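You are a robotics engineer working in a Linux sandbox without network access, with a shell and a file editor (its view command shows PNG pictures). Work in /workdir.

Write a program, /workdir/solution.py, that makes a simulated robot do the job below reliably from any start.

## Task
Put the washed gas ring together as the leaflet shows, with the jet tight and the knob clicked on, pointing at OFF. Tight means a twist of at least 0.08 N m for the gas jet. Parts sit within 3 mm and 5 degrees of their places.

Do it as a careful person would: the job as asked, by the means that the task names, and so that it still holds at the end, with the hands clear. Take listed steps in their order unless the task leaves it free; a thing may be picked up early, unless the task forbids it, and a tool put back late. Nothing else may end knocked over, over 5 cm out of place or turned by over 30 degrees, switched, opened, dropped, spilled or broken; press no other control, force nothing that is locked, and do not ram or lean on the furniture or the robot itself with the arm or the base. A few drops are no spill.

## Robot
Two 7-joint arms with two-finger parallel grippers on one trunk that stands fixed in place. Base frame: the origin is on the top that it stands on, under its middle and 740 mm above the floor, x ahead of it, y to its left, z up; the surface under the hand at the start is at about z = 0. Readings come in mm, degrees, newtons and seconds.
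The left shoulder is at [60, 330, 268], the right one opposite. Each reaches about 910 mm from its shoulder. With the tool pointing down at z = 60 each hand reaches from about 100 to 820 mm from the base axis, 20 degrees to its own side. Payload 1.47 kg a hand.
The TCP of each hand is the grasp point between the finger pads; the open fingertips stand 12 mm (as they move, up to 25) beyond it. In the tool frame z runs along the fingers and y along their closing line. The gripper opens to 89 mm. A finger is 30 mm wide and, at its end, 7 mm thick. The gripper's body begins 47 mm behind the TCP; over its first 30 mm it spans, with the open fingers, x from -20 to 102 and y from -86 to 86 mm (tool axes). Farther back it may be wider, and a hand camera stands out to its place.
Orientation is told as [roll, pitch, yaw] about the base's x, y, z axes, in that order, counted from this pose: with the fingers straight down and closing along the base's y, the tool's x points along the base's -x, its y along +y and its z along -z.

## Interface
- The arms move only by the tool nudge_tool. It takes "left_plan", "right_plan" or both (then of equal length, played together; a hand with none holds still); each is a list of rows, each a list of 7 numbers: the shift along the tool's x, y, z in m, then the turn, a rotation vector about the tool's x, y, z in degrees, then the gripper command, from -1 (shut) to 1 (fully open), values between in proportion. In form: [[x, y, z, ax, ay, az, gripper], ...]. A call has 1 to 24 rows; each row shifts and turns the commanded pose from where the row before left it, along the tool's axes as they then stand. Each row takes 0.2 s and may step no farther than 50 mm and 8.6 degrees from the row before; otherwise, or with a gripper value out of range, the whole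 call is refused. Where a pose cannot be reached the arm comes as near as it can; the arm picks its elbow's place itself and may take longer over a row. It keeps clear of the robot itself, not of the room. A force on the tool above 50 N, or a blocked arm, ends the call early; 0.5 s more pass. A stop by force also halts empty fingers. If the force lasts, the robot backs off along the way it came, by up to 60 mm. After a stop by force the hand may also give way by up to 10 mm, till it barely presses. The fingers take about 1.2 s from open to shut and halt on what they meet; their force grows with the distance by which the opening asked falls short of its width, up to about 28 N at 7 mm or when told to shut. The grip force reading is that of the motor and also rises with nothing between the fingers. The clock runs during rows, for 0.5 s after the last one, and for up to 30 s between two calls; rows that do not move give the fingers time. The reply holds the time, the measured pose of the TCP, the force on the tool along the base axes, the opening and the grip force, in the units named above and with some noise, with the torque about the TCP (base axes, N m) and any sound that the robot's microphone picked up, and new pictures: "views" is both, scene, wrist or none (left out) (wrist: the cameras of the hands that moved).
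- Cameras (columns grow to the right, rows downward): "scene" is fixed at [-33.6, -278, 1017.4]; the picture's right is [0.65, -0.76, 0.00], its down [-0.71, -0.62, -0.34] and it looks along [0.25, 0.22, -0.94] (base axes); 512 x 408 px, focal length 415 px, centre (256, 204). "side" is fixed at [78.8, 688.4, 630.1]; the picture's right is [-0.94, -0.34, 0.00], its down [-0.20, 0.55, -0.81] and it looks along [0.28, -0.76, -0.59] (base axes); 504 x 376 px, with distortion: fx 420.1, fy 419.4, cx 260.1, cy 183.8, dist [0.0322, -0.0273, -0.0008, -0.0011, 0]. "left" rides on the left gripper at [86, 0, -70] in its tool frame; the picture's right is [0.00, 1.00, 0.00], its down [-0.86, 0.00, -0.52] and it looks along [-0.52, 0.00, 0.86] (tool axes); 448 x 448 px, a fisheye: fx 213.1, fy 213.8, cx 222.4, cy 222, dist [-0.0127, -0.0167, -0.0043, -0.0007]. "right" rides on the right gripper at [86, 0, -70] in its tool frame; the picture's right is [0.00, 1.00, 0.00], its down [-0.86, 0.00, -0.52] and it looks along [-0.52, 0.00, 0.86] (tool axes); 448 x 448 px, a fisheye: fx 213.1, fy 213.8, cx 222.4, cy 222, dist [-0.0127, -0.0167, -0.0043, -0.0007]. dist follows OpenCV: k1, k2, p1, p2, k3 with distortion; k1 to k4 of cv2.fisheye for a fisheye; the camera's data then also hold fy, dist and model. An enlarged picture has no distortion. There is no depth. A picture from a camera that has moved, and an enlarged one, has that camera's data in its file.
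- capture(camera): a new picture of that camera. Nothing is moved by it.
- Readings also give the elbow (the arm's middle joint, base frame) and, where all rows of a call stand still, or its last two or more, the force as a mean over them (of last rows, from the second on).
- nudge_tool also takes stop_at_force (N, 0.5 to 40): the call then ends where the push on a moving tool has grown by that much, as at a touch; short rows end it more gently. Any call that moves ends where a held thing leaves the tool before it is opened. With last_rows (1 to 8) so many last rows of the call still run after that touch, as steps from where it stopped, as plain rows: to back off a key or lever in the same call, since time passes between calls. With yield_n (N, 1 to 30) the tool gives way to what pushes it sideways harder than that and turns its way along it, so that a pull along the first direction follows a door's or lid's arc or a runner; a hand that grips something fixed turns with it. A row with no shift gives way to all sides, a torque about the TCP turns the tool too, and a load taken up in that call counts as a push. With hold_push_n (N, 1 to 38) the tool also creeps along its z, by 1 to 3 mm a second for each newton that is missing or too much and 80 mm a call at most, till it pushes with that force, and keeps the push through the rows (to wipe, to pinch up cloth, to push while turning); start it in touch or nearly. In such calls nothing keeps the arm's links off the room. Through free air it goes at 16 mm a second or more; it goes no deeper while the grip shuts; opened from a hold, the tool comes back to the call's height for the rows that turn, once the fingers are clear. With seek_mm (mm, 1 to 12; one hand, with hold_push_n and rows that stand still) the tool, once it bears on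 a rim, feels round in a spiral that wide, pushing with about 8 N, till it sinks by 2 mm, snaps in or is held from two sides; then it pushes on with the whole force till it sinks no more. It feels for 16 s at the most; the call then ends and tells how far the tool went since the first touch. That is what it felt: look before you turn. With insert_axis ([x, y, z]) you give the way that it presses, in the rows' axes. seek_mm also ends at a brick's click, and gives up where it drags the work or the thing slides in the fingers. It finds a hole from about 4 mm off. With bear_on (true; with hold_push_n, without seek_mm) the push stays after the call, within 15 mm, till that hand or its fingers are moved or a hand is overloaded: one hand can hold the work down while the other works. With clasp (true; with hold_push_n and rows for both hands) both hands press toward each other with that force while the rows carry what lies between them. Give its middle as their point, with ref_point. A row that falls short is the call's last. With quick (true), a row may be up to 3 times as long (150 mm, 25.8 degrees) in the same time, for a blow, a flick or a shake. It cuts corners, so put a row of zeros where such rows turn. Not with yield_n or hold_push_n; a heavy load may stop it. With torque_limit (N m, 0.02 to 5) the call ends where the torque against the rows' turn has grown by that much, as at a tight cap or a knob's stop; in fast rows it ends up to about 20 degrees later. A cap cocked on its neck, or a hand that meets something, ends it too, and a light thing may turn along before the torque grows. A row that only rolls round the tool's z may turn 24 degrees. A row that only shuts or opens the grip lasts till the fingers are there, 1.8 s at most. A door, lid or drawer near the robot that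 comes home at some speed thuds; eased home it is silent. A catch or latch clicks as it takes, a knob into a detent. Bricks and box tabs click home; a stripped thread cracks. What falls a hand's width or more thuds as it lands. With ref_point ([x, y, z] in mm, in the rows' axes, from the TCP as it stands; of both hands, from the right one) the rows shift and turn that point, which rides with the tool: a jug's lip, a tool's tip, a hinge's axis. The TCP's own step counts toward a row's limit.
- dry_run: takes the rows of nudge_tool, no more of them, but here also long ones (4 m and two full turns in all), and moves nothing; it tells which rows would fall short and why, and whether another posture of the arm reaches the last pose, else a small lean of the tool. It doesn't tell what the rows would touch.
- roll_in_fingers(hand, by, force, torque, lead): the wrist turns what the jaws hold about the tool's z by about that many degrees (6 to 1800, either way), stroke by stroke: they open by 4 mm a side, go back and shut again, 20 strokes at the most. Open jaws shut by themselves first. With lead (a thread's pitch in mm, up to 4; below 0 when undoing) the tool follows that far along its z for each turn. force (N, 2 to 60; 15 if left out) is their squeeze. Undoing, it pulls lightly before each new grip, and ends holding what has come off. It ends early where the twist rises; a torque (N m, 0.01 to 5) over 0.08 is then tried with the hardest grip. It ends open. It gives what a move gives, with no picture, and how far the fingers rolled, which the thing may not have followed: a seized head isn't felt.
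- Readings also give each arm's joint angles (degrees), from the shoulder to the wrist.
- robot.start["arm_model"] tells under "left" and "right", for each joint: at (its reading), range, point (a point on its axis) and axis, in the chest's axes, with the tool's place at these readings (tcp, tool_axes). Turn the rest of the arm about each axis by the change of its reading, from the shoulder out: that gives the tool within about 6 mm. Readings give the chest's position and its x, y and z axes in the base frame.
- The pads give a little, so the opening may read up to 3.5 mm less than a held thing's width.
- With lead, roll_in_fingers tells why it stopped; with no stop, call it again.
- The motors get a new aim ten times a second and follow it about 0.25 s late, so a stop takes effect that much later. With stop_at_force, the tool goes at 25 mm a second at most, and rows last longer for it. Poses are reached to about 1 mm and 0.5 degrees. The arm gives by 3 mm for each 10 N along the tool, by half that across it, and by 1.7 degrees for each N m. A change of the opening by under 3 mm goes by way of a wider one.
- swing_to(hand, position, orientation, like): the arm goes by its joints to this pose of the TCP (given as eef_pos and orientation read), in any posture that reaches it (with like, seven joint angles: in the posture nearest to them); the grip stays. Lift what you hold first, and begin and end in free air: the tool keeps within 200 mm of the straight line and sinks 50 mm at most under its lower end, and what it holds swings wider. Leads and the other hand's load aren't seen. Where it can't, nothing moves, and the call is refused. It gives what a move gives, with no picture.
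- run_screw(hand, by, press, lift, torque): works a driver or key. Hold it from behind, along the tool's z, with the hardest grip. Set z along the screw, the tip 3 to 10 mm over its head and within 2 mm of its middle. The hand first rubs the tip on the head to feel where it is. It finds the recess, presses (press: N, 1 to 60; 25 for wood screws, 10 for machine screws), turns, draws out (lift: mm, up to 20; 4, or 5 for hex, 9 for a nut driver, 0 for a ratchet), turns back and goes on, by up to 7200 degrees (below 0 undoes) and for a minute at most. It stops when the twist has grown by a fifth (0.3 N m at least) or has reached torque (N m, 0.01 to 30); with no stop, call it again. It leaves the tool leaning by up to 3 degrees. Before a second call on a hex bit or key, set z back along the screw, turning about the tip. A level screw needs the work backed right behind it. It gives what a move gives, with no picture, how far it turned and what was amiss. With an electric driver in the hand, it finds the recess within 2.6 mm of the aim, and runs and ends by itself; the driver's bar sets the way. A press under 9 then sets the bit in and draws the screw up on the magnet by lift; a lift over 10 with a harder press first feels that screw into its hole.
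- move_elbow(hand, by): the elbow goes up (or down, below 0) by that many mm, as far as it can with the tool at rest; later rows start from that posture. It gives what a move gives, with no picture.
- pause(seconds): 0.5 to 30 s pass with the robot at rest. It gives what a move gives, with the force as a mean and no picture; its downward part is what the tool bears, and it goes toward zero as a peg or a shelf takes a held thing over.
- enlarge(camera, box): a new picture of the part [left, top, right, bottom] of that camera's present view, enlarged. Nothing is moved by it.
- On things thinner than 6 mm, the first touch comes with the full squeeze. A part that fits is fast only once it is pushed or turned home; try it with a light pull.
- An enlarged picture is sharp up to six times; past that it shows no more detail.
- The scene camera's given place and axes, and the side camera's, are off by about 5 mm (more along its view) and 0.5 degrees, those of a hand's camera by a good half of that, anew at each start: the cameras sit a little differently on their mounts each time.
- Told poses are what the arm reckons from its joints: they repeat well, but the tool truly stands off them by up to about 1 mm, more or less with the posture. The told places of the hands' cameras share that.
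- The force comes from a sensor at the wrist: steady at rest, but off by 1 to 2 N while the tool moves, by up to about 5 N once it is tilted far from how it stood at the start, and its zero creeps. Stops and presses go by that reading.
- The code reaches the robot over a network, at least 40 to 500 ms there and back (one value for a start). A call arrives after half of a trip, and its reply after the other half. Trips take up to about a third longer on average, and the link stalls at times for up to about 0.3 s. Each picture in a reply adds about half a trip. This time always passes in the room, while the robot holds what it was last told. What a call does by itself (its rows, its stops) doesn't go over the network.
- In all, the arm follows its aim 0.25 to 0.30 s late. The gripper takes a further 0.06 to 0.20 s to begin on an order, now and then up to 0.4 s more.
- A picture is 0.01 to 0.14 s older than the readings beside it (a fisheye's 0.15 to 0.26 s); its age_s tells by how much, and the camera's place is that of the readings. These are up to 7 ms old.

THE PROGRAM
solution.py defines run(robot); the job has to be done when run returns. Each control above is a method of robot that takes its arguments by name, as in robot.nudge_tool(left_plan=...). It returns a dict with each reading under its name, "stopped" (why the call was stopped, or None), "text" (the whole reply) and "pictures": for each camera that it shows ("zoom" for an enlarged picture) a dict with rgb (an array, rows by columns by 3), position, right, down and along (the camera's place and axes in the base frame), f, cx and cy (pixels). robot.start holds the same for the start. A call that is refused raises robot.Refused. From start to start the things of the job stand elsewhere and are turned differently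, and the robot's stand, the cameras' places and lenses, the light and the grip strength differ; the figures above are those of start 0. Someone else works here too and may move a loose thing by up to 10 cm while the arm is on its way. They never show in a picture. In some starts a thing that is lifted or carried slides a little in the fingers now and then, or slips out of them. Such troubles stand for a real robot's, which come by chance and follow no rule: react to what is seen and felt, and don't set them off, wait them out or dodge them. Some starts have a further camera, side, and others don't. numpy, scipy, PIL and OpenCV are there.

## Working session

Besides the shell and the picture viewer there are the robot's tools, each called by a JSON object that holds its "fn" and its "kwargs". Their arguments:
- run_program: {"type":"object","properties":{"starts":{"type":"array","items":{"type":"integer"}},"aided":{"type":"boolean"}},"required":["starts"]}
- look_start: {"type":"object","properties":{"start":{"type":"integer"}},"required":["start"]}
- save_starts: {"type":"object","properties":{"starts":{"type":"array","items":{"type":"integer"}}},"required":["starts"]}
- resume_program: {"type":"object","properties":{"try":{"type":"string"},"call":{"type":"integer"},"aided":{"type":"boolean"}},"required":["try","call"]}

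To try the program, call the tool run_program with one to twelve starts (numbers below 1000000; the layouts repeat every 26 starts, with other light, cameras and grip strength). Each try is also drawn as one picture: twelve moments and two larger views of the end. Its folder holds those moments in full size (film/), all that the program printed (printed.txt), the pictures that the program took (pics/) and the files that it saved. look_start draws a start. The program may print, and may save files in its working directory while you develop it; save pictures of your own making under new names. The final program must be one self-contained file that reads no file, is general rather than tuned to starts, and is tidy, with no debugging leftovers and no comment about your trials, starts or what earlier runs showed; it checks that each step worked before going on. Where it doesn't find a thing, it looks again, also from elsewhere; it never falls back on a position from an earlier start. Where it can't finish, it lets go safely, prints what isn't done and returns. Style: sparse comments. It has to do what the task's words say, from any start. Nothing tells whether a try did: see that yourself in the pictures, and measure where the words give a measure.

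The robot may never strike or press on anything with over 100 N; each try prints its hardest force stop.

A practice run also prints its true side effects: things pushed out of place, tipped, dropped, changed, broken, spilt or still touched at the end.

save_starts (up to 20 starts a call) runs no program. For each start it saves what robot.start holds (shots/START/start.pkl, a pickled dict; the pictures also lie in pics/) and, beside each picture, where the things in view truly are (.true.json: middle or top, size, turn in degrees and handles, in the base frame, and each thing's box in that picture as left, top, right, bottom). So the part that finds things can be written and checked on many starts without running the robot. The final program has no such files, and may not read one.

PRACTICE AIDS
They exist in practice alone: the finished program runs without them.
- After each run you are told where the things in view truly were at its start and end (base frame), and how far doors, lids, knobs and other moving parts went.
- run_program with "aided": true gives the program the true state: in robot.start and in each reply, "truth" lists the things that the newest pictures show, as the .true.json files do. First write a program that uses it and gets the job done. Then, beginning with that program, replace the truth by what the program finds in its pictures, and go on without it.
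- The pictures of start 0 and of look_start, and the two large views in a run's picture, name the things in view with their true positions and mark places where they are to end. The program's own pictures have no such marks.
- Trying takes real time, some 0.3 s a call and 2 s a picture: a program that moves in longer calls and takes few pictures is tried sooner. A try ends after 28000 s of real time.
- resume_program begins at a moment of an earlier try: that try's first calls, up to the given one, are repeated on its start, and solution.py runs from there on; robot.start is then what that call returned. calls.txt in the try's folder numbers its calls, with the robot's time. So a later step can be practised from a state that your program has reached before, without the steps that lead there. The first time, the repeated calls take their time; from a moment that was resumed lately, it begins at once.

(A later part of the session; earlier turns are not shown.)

```bash
cd /workdir; ls
```

```text
__pycache__
a.txt
b.txt
base.py
build.sh
clean_043.py
clean_050.py
clean_051.py
clean_053.py
dev.py
ed.py
ev.sh
layouts.py
lg.py
m.png
m0.png
m1.png
m2.png
m3.png
mont.py
mount0.pkl
near.py
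pics
post.py
post2.py
probe.py
r.py
runs
s.png
s416.png
shots
solution.py
src
src_old1
src_old2
src_old3
src_old4
src_old5
src_old6
src_old7
start0
t1.py
t2.py
t3.py
t4.py
t5.py
t6.py
t_b.py
t_b2.py
t_b3.py
t_cal.py
t_cal2.py
t_cr.py
t_det.py
t_drop.py
t_fit.py
t_free.py
t_hold.py
t_load.py
t_load2.py
t_mo.py
t_ov.py
t_pinch.py
t_prof.py
t_rum.py
t_show.py
t_sight.py
t_sight2.py
t_spot.py
t_spot2.py
t_survey.py
t_sv.py
t_v.py
unroll.py
unroll2.py
x.py
x_drop.py
z_debug.py
```

```bash
cd /workdir && sed -n 1005,1360p solution.py
```

```text
                    share = tilt(end) / RIGHTS_ITSELF[part]
                    cost += (tilt(end @ grasp @ DOWN) / 30) ** 2 + lowest(part, end) / 3
                    yield cost + (5 * share if share < 1.01 else 20 + tilt(end) / 8), grip, grasp


# ---------------------------------------------------------------- the job

# A part goes `depth` deep into its seat, is pressed on towards `beyond` past it, and is let go `short` of it.
Step = namedtuple("Step", "part seat depth short beyond", defaults=(0, 5))
LEAFLET = [
    Step(DISH, shift(z=58), 6),
    Step(JET, shift(z=64), 10, short=4),
    Step(TUBE, shift(z=64), 19),
    Step(HEAD, shift(z=74), 20),
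    Step(RING, shift(z=87), 6),
    Step(COVER, shift(z=94.5), 5),
    Step(CROWN, shift(z=92), 6, short=3.8, beyond=-3.8),  # any lower, the opening fingers would lift the cover
    Step(CAP, shift(z=102), 6),
    *[Step(SUPPORT, socket @ SAG, 19) for socket in SOCKETS],
    Step(KNOB, SPINDLE @ shift(z=2), 12),
]
PERCHES = [shift(x, y, 17) @ turn(y=18) for x, y in grid([-12, -8], [16, 8], 8)]  # of a support on a socket's rim
FLAT = (2, 2, 1, 0.01, 0.01, 2)
COLUMN = np.concatenate([Shape("column").circle(30, z).points / (30, 30, 1) for z in range(10, 340, 15)])
ARM_BASE = COLUMN * np.where(COLUMN[:, 2:] < 90, (86, 75, 1), (65, 65, 1))
POST = COLUMN * (30, 30, 1)
POST_FOOT = np.r_[COLUMN[COLUMN[:, 2] < 50] * (51, 51, 1), grid([-112, -29, 96], [76, 29, 111], 9)]  # and its plate


def square(centre, half, z=0.0):
    return grid([-half, -half, z], [half, half, z], 2 * half) + (*centre[:2], 0)


def alike(a, b, within):
    return np.abs(untwist(inverse(a) @ b)).max() < within


class Thing:
    """A part and where it is; it moves with its parent, which is another thing or an arm."""

    def __init__(self, part, local=None, parent=None):
        self.part, self.local, self.parent = part, local, parent
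        self.lost, self.fallen, self.grip = parent is None, False, None

    @property
    def pose(self):
        if self.parent is None:
            return self.local
        return None if self.parent.pose is None else self.parent.pose @ self.local

    def put(self, pose, parent=None):
        self.local, self.parent = pose if parent is None else inverse(parent.pose) @ pose, parent
        self.lost = False

    def drop(self):
        """From now on it may lie anywhere and any way up."""
        self.put(self.pose)
        self.lost = self.fallen = True

    @property
    def points(self):
        return carry(self.pose, self.part.hull)

    @property
    def middle(self):
        return carry(self.pose, self.part.middle)


class Job:
    def __init__(self, robot):
        readings = dict(robot.start)
        self.robot = robot
        self.arms = [Arm(robot, side, readings) for side in ("right", "left")]
        self.body, self.holder = Thing(BODY), Thing(HOLDER)
        self.things = [self.body, self.holder, *[Thing(SUPPORT, slot @ SAG, self.holder) for slot in SLOTS]]
        self.things += [Thing(step.part) for step in LEAFLET if step.part is not SUPPORT]
        self.done, self.bare, self.tried = [], [], []
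        self.scene_fix = np.eye(4)

    # -------- the room

    def others(self, thing):
        return [other for other in self.things if other is not thing and other.pose is not None]

    def known(self, thing):
        """(shape, pose) pairs of all that stands on the table but this thing."""
        return [(other.part, other.pose) for other in self.others(thing)] + [(STAND, self.body.pose)]

    def terrain(self, thing):
        return np.concatenate([carry(pose, shape.hull) for shape, pose in self.known(thing)])

    def obstacles(self, thing):
        bases = [ARM_BASE + (*arm.shoulder[:2], 0) for arm in self.arms]
        return np.concatenate([self.terrain(thing), *bases, POST, POST_FOOT, carry(self.body.pose, FENCE.hull)])

    def is_free(self, thing, pose):
        """Whether the thing could stand there: on the bench, off the gas ring and in no other thing."""
        x, y = (inverse(self.body.pose) @ pose)[:2, 3]
        return pose[0, 3] > -140 and not (-142 < x < 98 and abs(y) < 102) and self.could_rest(thing, pose)

    def could_rest(self, thing, pose, gap=4):
        """Whether the thing would lie on something, or within the gap of it, and in nothing."""
        def sunk(z):
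            points = carry(shift(z=z) @ pose, thing.part.hull)
            inside = [other.part.solid(carry(inverse(other.pose), points)) for other in others]
            return np.any([points[:, 2] < 0, *inside], 0).mean()

        others = [other for other in self.others(thing) if other.parent is not thing]
        return sunk(2.5) < 0.08 and any(sunk(-z) > 0 for z in range(0, gap + 1, 2))

    def berths(self, thing, parent):
        """The empty seats in the holder or the body that the thing could stand in, if it is a support."""
        seats = SOCKETS if parent is self.body else [slot @ turn(z=yaw) for slot, yaw in product(SLOTS, (0, 180))]
        taken = [other.local for other in self.others(thing) if other.parent is parent and other.part is SUPPORT]
        return [seat @ SAG for seat in seats if thing.part is SUPPORT and all(apart(seat, pose) > 20 for pose in taken)]

    def height(self):
        """The TCP's height at which the hand and its load pass over everything."""
        top, hang = POST_FOOT[:, 2].max(), 35
        for thing in self.others(None):
            if thing.parent is self.arm:
                hang = max(hang, self.arm.pose[2, 3] - thing.points[:, 2].min())
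            else:
                top = max(top, thing.points[:, 2].max())
        return top + hang + 15

    def bring(self, thing, goal):
        """Carries the held thing low, so that it doesn't fall far if it slips."""
        arm = self.arm
        way = arm.low_route(goal, carry(thing.local, thing.part.hull), np.r_[self.terrain(thing), POST_FOOT])
        arm.travel(goal, self.height(), way if arm.can_follow(way) else None)

    def choose(self, options, points):
        """The answer of the cheapest (cost, tool, opening, answer) that is clear of the points and in reach."""
        arm, roomy, refused = self.arm, [], []
        options = [(cost + arm.effort(tool), tool, *rest) for cost, tool, *rest in options]
        for cost, tool, width, answer in sorted(options, key=lambda option: option[0]):
            if np.isfinite(cost) and len(roomy) < 150:
                hand = hand_shape(width, True)
                room = clearance(hand, [drawn_back(tool, by) for by in (0, 12, 30, 60)], points)
                if room > 0.2 and lowest(hand, tool) > 0.5:
                    roomy.append((cost + 8 / room + 3 * sum(alike(tool, old, 20) for old in self.tried), tool, answer))
        for _, tool, answer in sorted(roomy, key=lambda option: option[0]):
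            if len(refused) < 25 and not any(alike(tool, bad, 6) for bad in refused):
                if arm.can_follow([*arm.route(drawn_back(tool, 55), self.height()), tool]):
                    return answer
                refused.append(tool)
        return None

    # -------- looking

    def view(self, thing, margin):
        points = thing.points
        view = self.arm.look(np.concatenate([points + offset for offset in square((0, 0), margin)]))
        view.hiding += [(other.part, other.pose) for other in self.others(thing) if apart(other.pose, thing.pose) < 220]
        return view

    def scene_views(self):
        for arm in self.arms:
            arm.park()
        whole = View(self.robot.capture(camera="scene")["pictures"]["scene"])
        if self.body.pose is None:
            return [(whole, (400, 0), 500)]
        whole.pose, views = self.scene_fix @ whole.pose, []
        for centre in grid([-250, -265], [40, 265], 300) + self.body.pose[:2, 3]:
            views.append((View(enlarged(self.robot, "scene", whole, square(centre, 190)), whole.pose), centre, 230))
        return views

    def hand_views(self, centre, count=1, half=150, z=0.0):
        """Views of what lies round the centre from a hand's camera, each from another side."""
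        views = []
        for arm in self.arms:
            aims = [(back / 60, shift(*centre[:2], 250) @ turn(z=yaw) @ shift(-back) @ DOWN)
                    for yaw in range(0, 360, 30) for back in (30, 80, 130, 180)]
            aims = [(cost + arm.effort(aim), aim) for cost, aim in aims
                    if np.hypot(*aim[:2, 3]) > 170 and arm.polar(aim)[0] > 200 and 40 < aim[0, 3] < 560]
            for cost, aim in sorted(aims, key=lambda item: item[0]):
                if np.isfinite(cost) and all(apart(aim @ arm.lens, view.pose) > 140 for view in views):
                    if arm is not self.arm or arm.parked or arm.read("elbow")[2] < 350:
                        self.use(arm)
                    with suppress(OutOfReach):
                        if arm.can_follow(arm.route(aim, 250)):
                            arm.asked = FULL_OPENING
                            arm.travel(aim, 250)
                            views.append(arm.look(square(centre, half, z)))
                if len(views) == count:
                    return views
            if len(views) > 1:
                break
        return views

    def places(self, near):
        """Places to look from that cover the bench, the nearest first."""
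        middle = (400, -100) if self.body.pose is None else self.body.pose[:2, 3]
        return sorted(grid([-300, -330], [60, 330], 220) + middle, key=lambda place: np.linalg.norm(place - near[:2]))

    def recognise(self, thing, views):
        """Takes the best sighting on the table as the thing's place."""
        part, sure = thing.part, 0.43 if thing in (self.body, self.holder) else 0.5
        if thing is self.holder:
            part = make_holder([other.local for other in self.things if other.parent is thing])
        fits = [found for view, centre, radius in views for found in spot(view, part, centre, radius)]
        for pose, score, *_ in sorted(fits, key=lambda found: -found.score):
            doubt = 0.13 * (pose[0, 3] < -20)  # the robot's post can pass for a dark part
            if score > sure + doubt and (thing is self.body or self.is_free(thing, pose)):
                thing.put(pose)
                return True
        return False

    def search(self, things):
        """Looks for upright things where they were, from the scene camera, and then from place to place."""
        were = [thing.pose[:2, 3] for thing in things if thing.pose is not None]
        for place in [*were, None, *self.places(self.arms[0].shoulder)]:
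            if not things:
                return
            views = self.scene_views() if place is None else [(view, place, 200) for view in self.hand_views(place)]
            things = [thing for thing in things if not self.recognise(thing, views)]
        if things:
            raise Trouble("cannot find the " + " or the ".join(thing.part.name for thing in things))

    def survey(self, thing, centre, radius):
        """Views of a place from three sides, and the (evidence, pose) pairs for the thing lying there."""
        views = self.hand_views(centre, 3, min(radius + thing.part.size, 150), centre[2])
        for view in views:
            view.hiding += self.known(thing)
        return views, rummage(views, thing.part, centre, radius, self.terrain(thing)) if len(views) > 1 else []

    def make_out(self, thing, likely):
        """Takes a close look for a fallen thing near a pose, and notes its own pose if it is there."""
        views, found = self.survey(thing, carry(likely, thing.part.middle), 30)
        berths = [(parent, parent.pose @ seat) for parent in (self.holder, self.body)
                  for seat in self.berths(thing, parent) if apart(parent.pose @ seat, likely) < 80]
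        guesses = [likely, *[pose for _, pose in found[:5] + berths]]
        guesses += [berth @ perch for parent, berth in berths if parent is self.body for perch in PERCHES]
        for pose in settle(views, thing.part, guesses) if found else ():
            for parent, berth in berths:
                if alike(pose, berth, 10):
                    thing.put(berth, parent)
                    thing.fallen = False
                    return True
            if self.could_rest(thing, pose):
                thing.fallen = tilt(pose) > 3 or pose[2, 3] > 2
                thing.put(pose if thing.fallen else level(pose, 0))
                return True
        return False

    def trace(self, thing):
        """Finds a fallen thing: where it was, round about, and then all over the bench."""
        last, tried = thing.pose, []

        def found_at(pose):
            middle = carry(pose, thing.part.middle)
            if any(np.linalg.norm(middle - old) < 25 for old in tried):
                return False
            tried.append(middle)
            return self.make_out(thing, pose)

        if self.could_rest(thing, last, 15) and found_at(last):
            return
        for place in [thing.middle[:2], *self.places(thing.middle)]:
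            likely = [pose for evidence, pose in self.survey(thing, np.r_[place, 0], 200)[1][:4] if evidence > 2.8]
            if any(map(found_at, [*likely[:2], last, *likely[2:]])):
                return
        raise Hopeless(f"cannot find the {thing.part.name}")

    def use(self, arm):
        """Gives the bench to this arm; the first time, its camera is calibrated on the body."""
        for other in self.arms:
            if other is not arm:
                other.park()
        self.arm = arm
        arm.ease()
        if not arm.calibrated and not self.body.lost:
            self.calibrate()

    def calibrate(self):
        arm, views = self.arm, []
        arm.asked = FULL_OPENING
        for k, wrist in enumerate((50, 115, 180, 245, 310)[::1 if arm.wound < 180 else -1]):
            place = arm.polar(self.body.pose @ shift(-20, 45 * (-1) ** k, max(170, self.height())))
            arm.travel(arm.unpolar([min(place[0], 620), *place[1:3], wrist, 0, 0]), place[2])
            views.append(arm.look(carry(self.body.pose, square((-20, 0), 100, 58))))
            views[-1].hiding += [(other.part, other.pose) for other in self.done]
        rough = [pose for _, pose in find(views[0], BODY, self.body.pose[:2, 3], 80, most=2)]
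        starts = [pose @ shift(z=z) @ turn(z=a) for pose, z, a in product(rough, range(-12, 13, 4), range(-2, 3))]
        fits = [fit(views[:1], BODY, pose, (4, 4, 3, 0.5, 0.5, 1), 8) for pose in starts]
        first = max(fits, key=lambda found: found.score, default=Fit(self.body.pose, 0, []))
        fits = [fit([view], BODY, level(first.pose), (5, 5, 2, 0.5, 0.5, 1), 14) for view in views]
        fits = [found for found in fits if found.score > max(0.45, 0.8 * first.score)]
        if len(fits) < 3:
            raise Trouble("cannot make out the gas ring's body")
        correction, pose = calibrate(fits, level(first.pose, 0))
        arm.lens, arm.calibrated = arm.lens @ correction, True
        self.scene_fix = shift(*(pose - self.body.pose)[:2, 3]) @ self.scene_fix
        self.body.put(pose)
        arm.ease()

    def sight(self, thing, doubt=5):
        """Refines the place of a thing that is under the hand; its height stays as it is known."""
        view, freedom = self.view(thing, doubt + 3), (0.7, 0.7, 0.7, 1, 1, 1) if thing.fallen else FLAT
        ray = thing.middle - view.pose[:3, 3]
        ray /= ray[2]
        fits = [fit([view], thing.part, shift(*ray * z) @ thing.pose, freedom, 5) for z in (0, -2, 2)]
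        if doubt > 5 and not thing.fallen:
            turns = bearing(thing.pose[:2, 0]) + (np.arange(-6, 7, 3) if len(thing.part.turns) > 1 else np.zeros(1))
            for _, pose in find(view, thing.part, thing.pose[:2, 3], doubt, thing.pose[2, 3], turns, 1):
                pose = turned_to_mark(view, pose) if thing.part is KNOB else pose
                fits.append(fit([view], thing.part, pose @ inverse(level(thing.pose)) @ thing.pose, FLAT, 3))
        found = max(fits, key=lambda found: found.score)
        if found.score < 0.4:
            (thing.parent or thing).lost = True
            raise Trouble(f"the {thing.part.name} is not where it was")
        rise = (carry(found.pose, thing.part.middle) - thing.middle)[2]
        thing.put(shift(*ray * -rise) @ found.pose, thing.parent)

    def holds(self, thing):
        return thing.parent is self.arm and self.arm.width > max(thing.grip.width - 5, 2)

    def inspect_load(self, thing):
        """Measures how the thing sits in the fingers, where it may have slid or swung; False if it can't."""
        if not self.holds(thing):
            raise Trouble(f"the {thing.part.name} has slipped out of the fingers")
        view, pads = self.view(thing, 10), self.arm.pose @ shift(z=tip_depth(thing.grip.width) - 4)
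        best, found = -np.inf, None
        for swing, drop in product((0, -7, 7, -15, 15, -25, 25), (0, 2, 4, 6, 8, 11, 14)):
            if swing and found.score > 0.62:
                break
            start = pads @ turn(y=swing) @ inverse(pads) @ shift(z=-drop) @ thing.pose
            other = fit([view], thing.part, start, (2, 2, 1, 2, 2, 2), 4)
            rating = other.score - 0.02 * (drop > 0) - 0.007 * tilt(inverse(thing.pose) @ other.pose)
            if rating > best:
                best, found = rating, other
        if found.score > 0.36:
            thing.put(found.pose, self.arm)
        return found.score > 0.36

    def fits_seat(self, part, pose, step):
        off = inverse(self.body.pose @ step.seat) @ pose
        low = off[2, 3] < (1.6 if part in (JET, KNOB) else 2.8)
        straight = tilt(off) < 4 and (not part.spin or abs(bearing(off[:2, 0])) < 4.5)
        return low and straight and np.hypot(*off[:2, 3]) < 2.8

    def is_seated(self, thing, step):
        part, seat = thing.part, self.body.pose @ step.seat
        thing.put(seat if part.spin else seat @ turn(z=bearing(thing.pose[:2, 0])), self.body)
        view = self.view(thing, 10)
        found = fit([view], part, thing.pose, (1, 1, 2, 2, 2, 3), 4)
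        marked = part is not KNOB or alike(turned_to_mark(view, found.pose), found.pose, 15)
        return found.score > 0.4 and marked and self.fits_seat(part, found.pose, step)

    # -------- handling

    def take(self, thing, ways):
        """Picks the thing up in one of the (cost, grip, grasp) ways; False if this arm can't."""
        arm = self.arm
```

```bash
cd /workdir && sed -n 1360,1657p solution.py
```

```text
        arm = self.arm
        for _ in range(3):
            was = thing.pose
            own = thing.points if thing.fallen else np.zeros((0, 3))
            way = self.choose([(cost, was @ grasp, opening(grip), (grip, grasp)) for cost, grip, grasp in ways],
                              np.r_[self.obstacles(thing), own])
            if way is None:
                return False
            thing.grip, grasp = way
            arm.asked = opening(thing.grip)
            self.tried.append(was @ grasp)
            arm.travel(drawn_back(was @ grasp, 55), self.height())
            self.sight(thing, 20)
            goal = thing.pose @ grasp
            if not alike(was, thing.pose, 6):
                self.tried.pop()
            elif np.isfinite(arm.strain(goal)) and arm.can_follow([goal]):
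                break
        else:
            return False
        clear = min(thing.points[:, 2].max() - lowest(hand_shape(arm.asked), goal) + 5, 40)
        arm.follow([drawn_back(goal, by) for by in (55, clear)], stop_at_force=10)
        self.sight(thing)
        goal = thing.pose @ grasp
        arm.follow([drawn_back(goal, clear)])
        if arm.feel(goal, 8, 2.5) or not alike(arm.pose, goal, 2.5) and arm.feel(goal, 8, 45):
            raise Trouble(f"the fingers met something over the {thing.part.name}")
        arm.grip(0)
        if not max(thing.grip.width - 5, 2) < arm.width < thing.grip.width + 2.5:
            raise Trouble(f"the fingers missed the {thing.part.name}")
        if thing.parent is None and not thing.fallen:
            self.bare.append(thing.pose)
        lift = 30 if thing.parent else 10
        thing.put(thing.pose, arm)
        arm.follow([shift(z=lift) @ arm.aim], 10)
        if not self.inspect_load(thing):
            raise Trouble(f"the {thing.part.name} sits badly in the fingers")
        return True

    def release(self, thing, parent):
        arm = self.arm
        arm.grip(thing.grip.width + min(2 * thing.grip.gap, 7))
        thing.put(thing.pose, parent)
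        thing.fallen = False
        away = arm.aim @ shift(z=-70) if 30 < tilt(thing.pose) < 80 else shift(z=40) @ arm.aim
        arm.play(arm.rows([away], 15))

    def insert(self, thing, parent, seats, depth, short=0, beyond=5):
        """Lowers the held thing into one of the parent's (cost, seat) pairs."""
        arm = self.arm

        def goal(seat, above):
            return shift(z=above) @ parent.pose @ seat @ inverse(thing.local)

        def stuck():
            return thing.pose[2, 3] > (parent.pose @ seat)[2, 3] + short + 1.5

        options = [(cost, goal(seat, short + 3), thing.grip.width + 6, seat) for cost, seat in seats]
        seat = self.choose(options, self.obstacles(thing))
        if seat is None:
            raise OutOfReach(f"the arm cannot bring the {thing.part.name} to its place")
        self.bring(thing, goal(seat, depth + 12))
        for _ in range(3):
            self.sight(parent, 5 if parent is self.body else 20)
            if not self.inspect_load(thing):
                break
            arm.follow([goal(seat, depth + 12)])
            if not arm.feel(goal(seat, depth + 3), 8):
                arm.feel(goal(seat, -beyond), 8, 1.0)
            if stuck() and self.inspect_load(thing) and stuck():
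                arm.push(12, seek_mm=3)
                if beyond < 0:
                    arm.rise(max(goal(seat, short)[2, 3] - arm.aim[2, 3], 0))
            if not self.holds(thing):
                break
            if not stuck() or self.inspect_load(thing) and not stuck():
                return
            arm.follow([shift(z=goal(seat, depth + 12)[2, 3] - arm.aim[2, 3]) @ arm.aim], 10)
        raise Trouble(f"the {thing.part.name} does not go into its place")

    def tighten(self, thing):
        """Screws down the jet that stands on the stud; a grip that is high or askew is first taken anew."""
        arm, grip = self.arm, GRIPS[JET]
        thing.put(self.body.pose @ shift(z=66), self.body)
        for _ in range(4):
            place = arm.polar(thing.pose @ shift(z=grip.z) @ fingers(grip))
            goal = arm.unpolar([*place[:3], arm.polar(arm.pose)[3], 0, 0])
            if not alike(arm.pose, goal, 3.5) or arm.width < 5:
                arm.grip(opening(grip))
                arm.travel(goal, self.height())
            stopped = arm.note(self.robot.roll_in_fingers(hand=arm.side, by=1800, force=15, torque=0.15, lead=1.0))
            if stopped and "torque" in stopped:
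                return
        raise Trouble("the gas jet does not tighten")

    def click_on(self):
        if not self.arm.heard:
            self.arm.push(25)

    def finish(self, thing, step):
        """Makes a thing fast that is in its seat, lets go of it and checks it."""
        if thing.part is JET:
            self.tighten(thing)
        if thing.part is KNOB:
            self.click_on()
        self.release(thing, self.body)
        if not self.is_seated(thing, step):
            raise Trouble(f"the {thing.part.name} does not sit right")

    def free_spots(self, thing, margin):
        """(cost, pose) pairs of bare spots on the table where the main hand can take the thing from above."""
        tree, spots = cKDTree(self.obstacles(thing)[:, :2]), []
        known = [shift(*pose[:2, 3]) for pose in self.bare]
        for k, pose in enumerate(known + [self.body.pose @ shift(*p) for p in grid([-270, -280], [40, 280], 20)]):
            room = tree.query(pose[:2, 3])[0] - thing.part.size
            if room > 15 and 270 < self.arms[0].polar(pose)[0] < 600 and np.hypot(*pose[:2, 3]) > 220:
                cost = apart(pose, thing.pose) / 300 + margin / min(room, 70) + (k >= len(known))
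                spots.append((cost, shift(*pose[:2, 3])))
        picked = []
        for cost, pose in sorted(spots, key=lambda spot: spot[0]):
            if len(picked) < 8 and all(apart(pose, other) > 50 for _, other in picked):
                picked.append((cost, pose))
        return picked

    def hindrance(self, pose, points):
        """What it would cost the main hand to take a lying thing, leaning towards its top."""
        tool = shift(*pose[:2, 3], 15) @ turn(z=bearing(-pose[:2, 2])) @ turn(y=-55) @ shift(z=20) @ DOWN
        return min(self.arms[0].strain(tool), 10) + 10 * (clearance(hand_shape(60, True), [tool], points) < 5)

    def set_down(self, thing):
        """Puts the held thing, upright if the grip allows, where the main hand can take it from above."""
        arm, holder, part, grasp = self.arm, self.holder, thing.part, inverse(thing.local)
        if part is SUPPORT and insertable(grasp) and (not holder.lost or self.recognise(holder, self.scene_views())):
            seats = [(-seat[1, 0] / 2 - self.arms[0].polar(holder.pose @ seat)[0] / 25, seat)
                     for seat in self.berths(thing, holder)]
            with suppress(OutOfReach):
                self.insert(thing, holder, seats, 20)
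                return self.release(thing, holder)
        rest, points, options = laid_down(part, thing.grip, grasp), self.obstacles(thing), []
        if rest is None:
            rest = shift(z=-min(lowest(part, thing.pose), lowest(hand_shape(arm.width), arm.pose) - 2)) @ thing.pose
        rest = shift(*-carry(rest, part.middle)[:2]) @ rest
        lying = RIGHTS_ITSELF[part] + 1 < tilt(rest) < 120
        for (cost, place), yaw in product(self.free_spots(thing, 60 + 3 * tilt(rest)), range(0, 360, 20)):
            pose = place @ turn(z=yaw) @ rest
            cost += abs(wrap(arm.polar(pose @ grasp)[3] - arm.wound)) / 200
            cost += self.hindrance(pose, points) if lying else 0
            options.append((cost, pose @ grasp, thing.grip.width + 7, pose))
        pose = self.choose(options, points)
        if pose is not None:
            self.bring(thing, shift(z=10) @ pose @ grasp)
        self.lower(thing, self.inspect_load(thing))

    def lower(self, thing, seen=False):
        """Lets the held thing down onto what lies under it."""
        arm = self.arm
        hand = hand_shape(thing.grip.width + 7, True)
        above = min(lowest(thing.part, thing.pose) + 4, lowest(hand, arm.pose) - 1)
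        arm.feel(shift(z=-above) @ arm.aim, 5, 1.0 if above < 20 else 2.0)
        self.release(thing, None)
        if seen and tilt(thing.pose) < 6 and thing.pose[2, 3] < 3:
            thing.put(level(thing.pose, 0))
        else:
            thing.drop()
        arm.ease()

    def rake(self, thing):
        """Drags a hemmed-in thing into the open with the shut fingertips on its top; False if this arm can't."""
        arm, points, own, options = self.arm, self.obstacles(thing), thing.points, []
        walls = cKDTree(points[points[:, 2] > own[:, 2].min() + 4, :2])
        top = min(own[own[:, 2] > own[:, 2].max() - 1], key=lambda point: np.linalg.norm(point - thing.middle))
        for yaw, ahead, side in product(ROUND, (-6, 0, 6, 11), (0, 180)):
            way = turn(z=yaw)[:3, 0]
            tool = shift(*top + ahead * way) @ turn(z=yaw + side) @ shift(z=tip_depth(0)) @ DOWN
            if clearance(hand_shape(0), [shift(*25 * way) @ tool], points) > 0:
                options.append((ahead / 4 - walls.query((thing.middle + 12 * way)[:2])[0], tool, 0, (tool, way)))
        if (chosen := self.choose(options, points)) is None:
            return False
        tool, way = chosen
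        arm.asked = 0
        arm.travel(shift(z=55) @ tool, self.height())
        thing.drop()
        if not arm.feel(shift(z=2) @ tool, 8):
            arm.push(4)
            arm.play(arm.rows([shift(*25 * way) @ arm.aim], 3), hold_push_n=4)
        arm.rise(55, 10)
        return True

    def bring_out(self, thing):
        """Moves a thing that the main hand can't take for fitting, with another grip or with the other hand."""
        for arm in self.arms:
            self.use(arm)
            if self.take(thing, list(pinches(thing.part, thing.pose, thing.middle - arm.shoulder))):
                return self.set_down(thing)
        for arm in self.arms if thing.parent is None else ():
            self.use(arm)
            if self.rake(thing):
                return None
        raise Trouble(f"cannot reach the {thing.part.name}")

    def back_off(self, thing, again):
        """Clears the hand after a trouble, unless it holds the thing."""
        arm = self.arm
        if not self.holds(thing):
            if again or thing.parent in (arm, self.body):
                thing.drop()
            (thing.parent or thing).lost = True
            if thing.grip and arm.width < opening(thing.grip) - 1:
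                arm.grip(max(arm.width + 6, opening(thing.grip)))
        arm.play(arm.rows([drawn_back(arm.aim, 30)], 15))
        arm.ease()

    def fitting_ways(self, thing, step):
        """(cost, grip, grasp) for the ways to take the thing for its seat."""
        grip, seat, ways = GRIPS[step.part], self.body.pose @ step.seat, []
        for k, frame in enumerate(grip_frames(grip)):
            grasp = frame @ fingers(grip)
            cost = self.arms[0].strain(seat @ grasp) + 3.5 * k * (step.part is SUPPORT) if step.part.spin else 0
            if tilt(thing.pose) < 40:
                ways.append((cost + tilt(thing.pose @ grasp @ DOWN) / 10, grip, grasp))
        return ways

    def attempt(self, thing, step):
        """Fits the thing, or brings it one move nearer to that; tells whether it is fitted."""
        if self.holds(thing):
            self.set_down(thing)
        elif thing.parent is self.arm:
            thing.drop()
        self.search([other for other in self.things if other.lost and not other.fallen])
        if thing.lost:
            self.trace(thing)
        self.use(self.arms[0])
        if thing.part is JET and np.linalg.norm(thing.pose[:3, 3] - carry(self.body.pose, (0, 0, 66))) < 4:
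            self.finish(thing, step)
        elif thing.part is not KNOB and self.fits_seat(thing.part, thing.pose, step):
            thing.put(thing.pose, self.body)
        elif self.take(thing, self.fitting_ways(thing, step)):
            self.arm.heard.clear()
            seats = [(0, step.seat @ turn(z=yaw)) for yaw in ((0,) if thing.part.spin else ROUND)]
            self.insert(thing, self.body, seats, *step[2:])
            self.finish(thing, step)
        else:
            self.bring_out(thing)
        return thing.parent is self.body

    def fit_part(self, step):
        spare = [thing for thing in self.things if thing.part is step.part and thing not in self.done]
        thing, troubles = max(spare, key=lambda thing: self.arms[0].polar(thing.pose)[0]), []
        self.tried.clear()
        if thing.parent is self.holder and len(spare) == len(SLOTS):
            self.holder.lost = True
        for _ in range(15):
            try:
                if self.attempt(thing, step):
                    return self.done.append(thing)
            except Trouble as trouble:
                print(f"Trying again: {trouble}.")
                self.back_off(thing, str(trouble) in troubles)
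                troubles.append(str(trouble))
        raise Hopeless(troubles[-1] if troubles else f"cannot stand the {step.part.name} upright")

    def take_stock(self):
        """Finds the body, makes the arm that is nearer to it the main one, and finds the loose things."""
        self.body.lost = True
        self.search([self.body])
        self.arms.sort(key=lambda arm: np.linalg.norm(arm.shoulder[:2] - self.body.pose[:2, 3]))
        self.use(self.arms[0])
        self.search([thing for thing in self.things if thing.lost])

    def work(self):
        try:
            self.take_stock()
        except Trouble:
            self.take_stock()
        for step in LEAFLET:
            self.fit_part(step)

    def leave(self):
        for thing in self.things:
            if self.holds(thing):
                try:
                    self.set_down(thing)
                except Trouble:
                    self.lower(thing)
        for arm in self.arms:
            with suppress(Trouble):
                arm.park()


def run(robot):
    job = Job(robot)
    try:
        job.work()
    except Exception as trouble:
        print(f"Stopped: {trouble}. Not fitted:", ", ".join(step.part.name for step in LEAFLET[len(job.done):]))
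    else:
        print("The gas ring is together.")
    job.leave()
```

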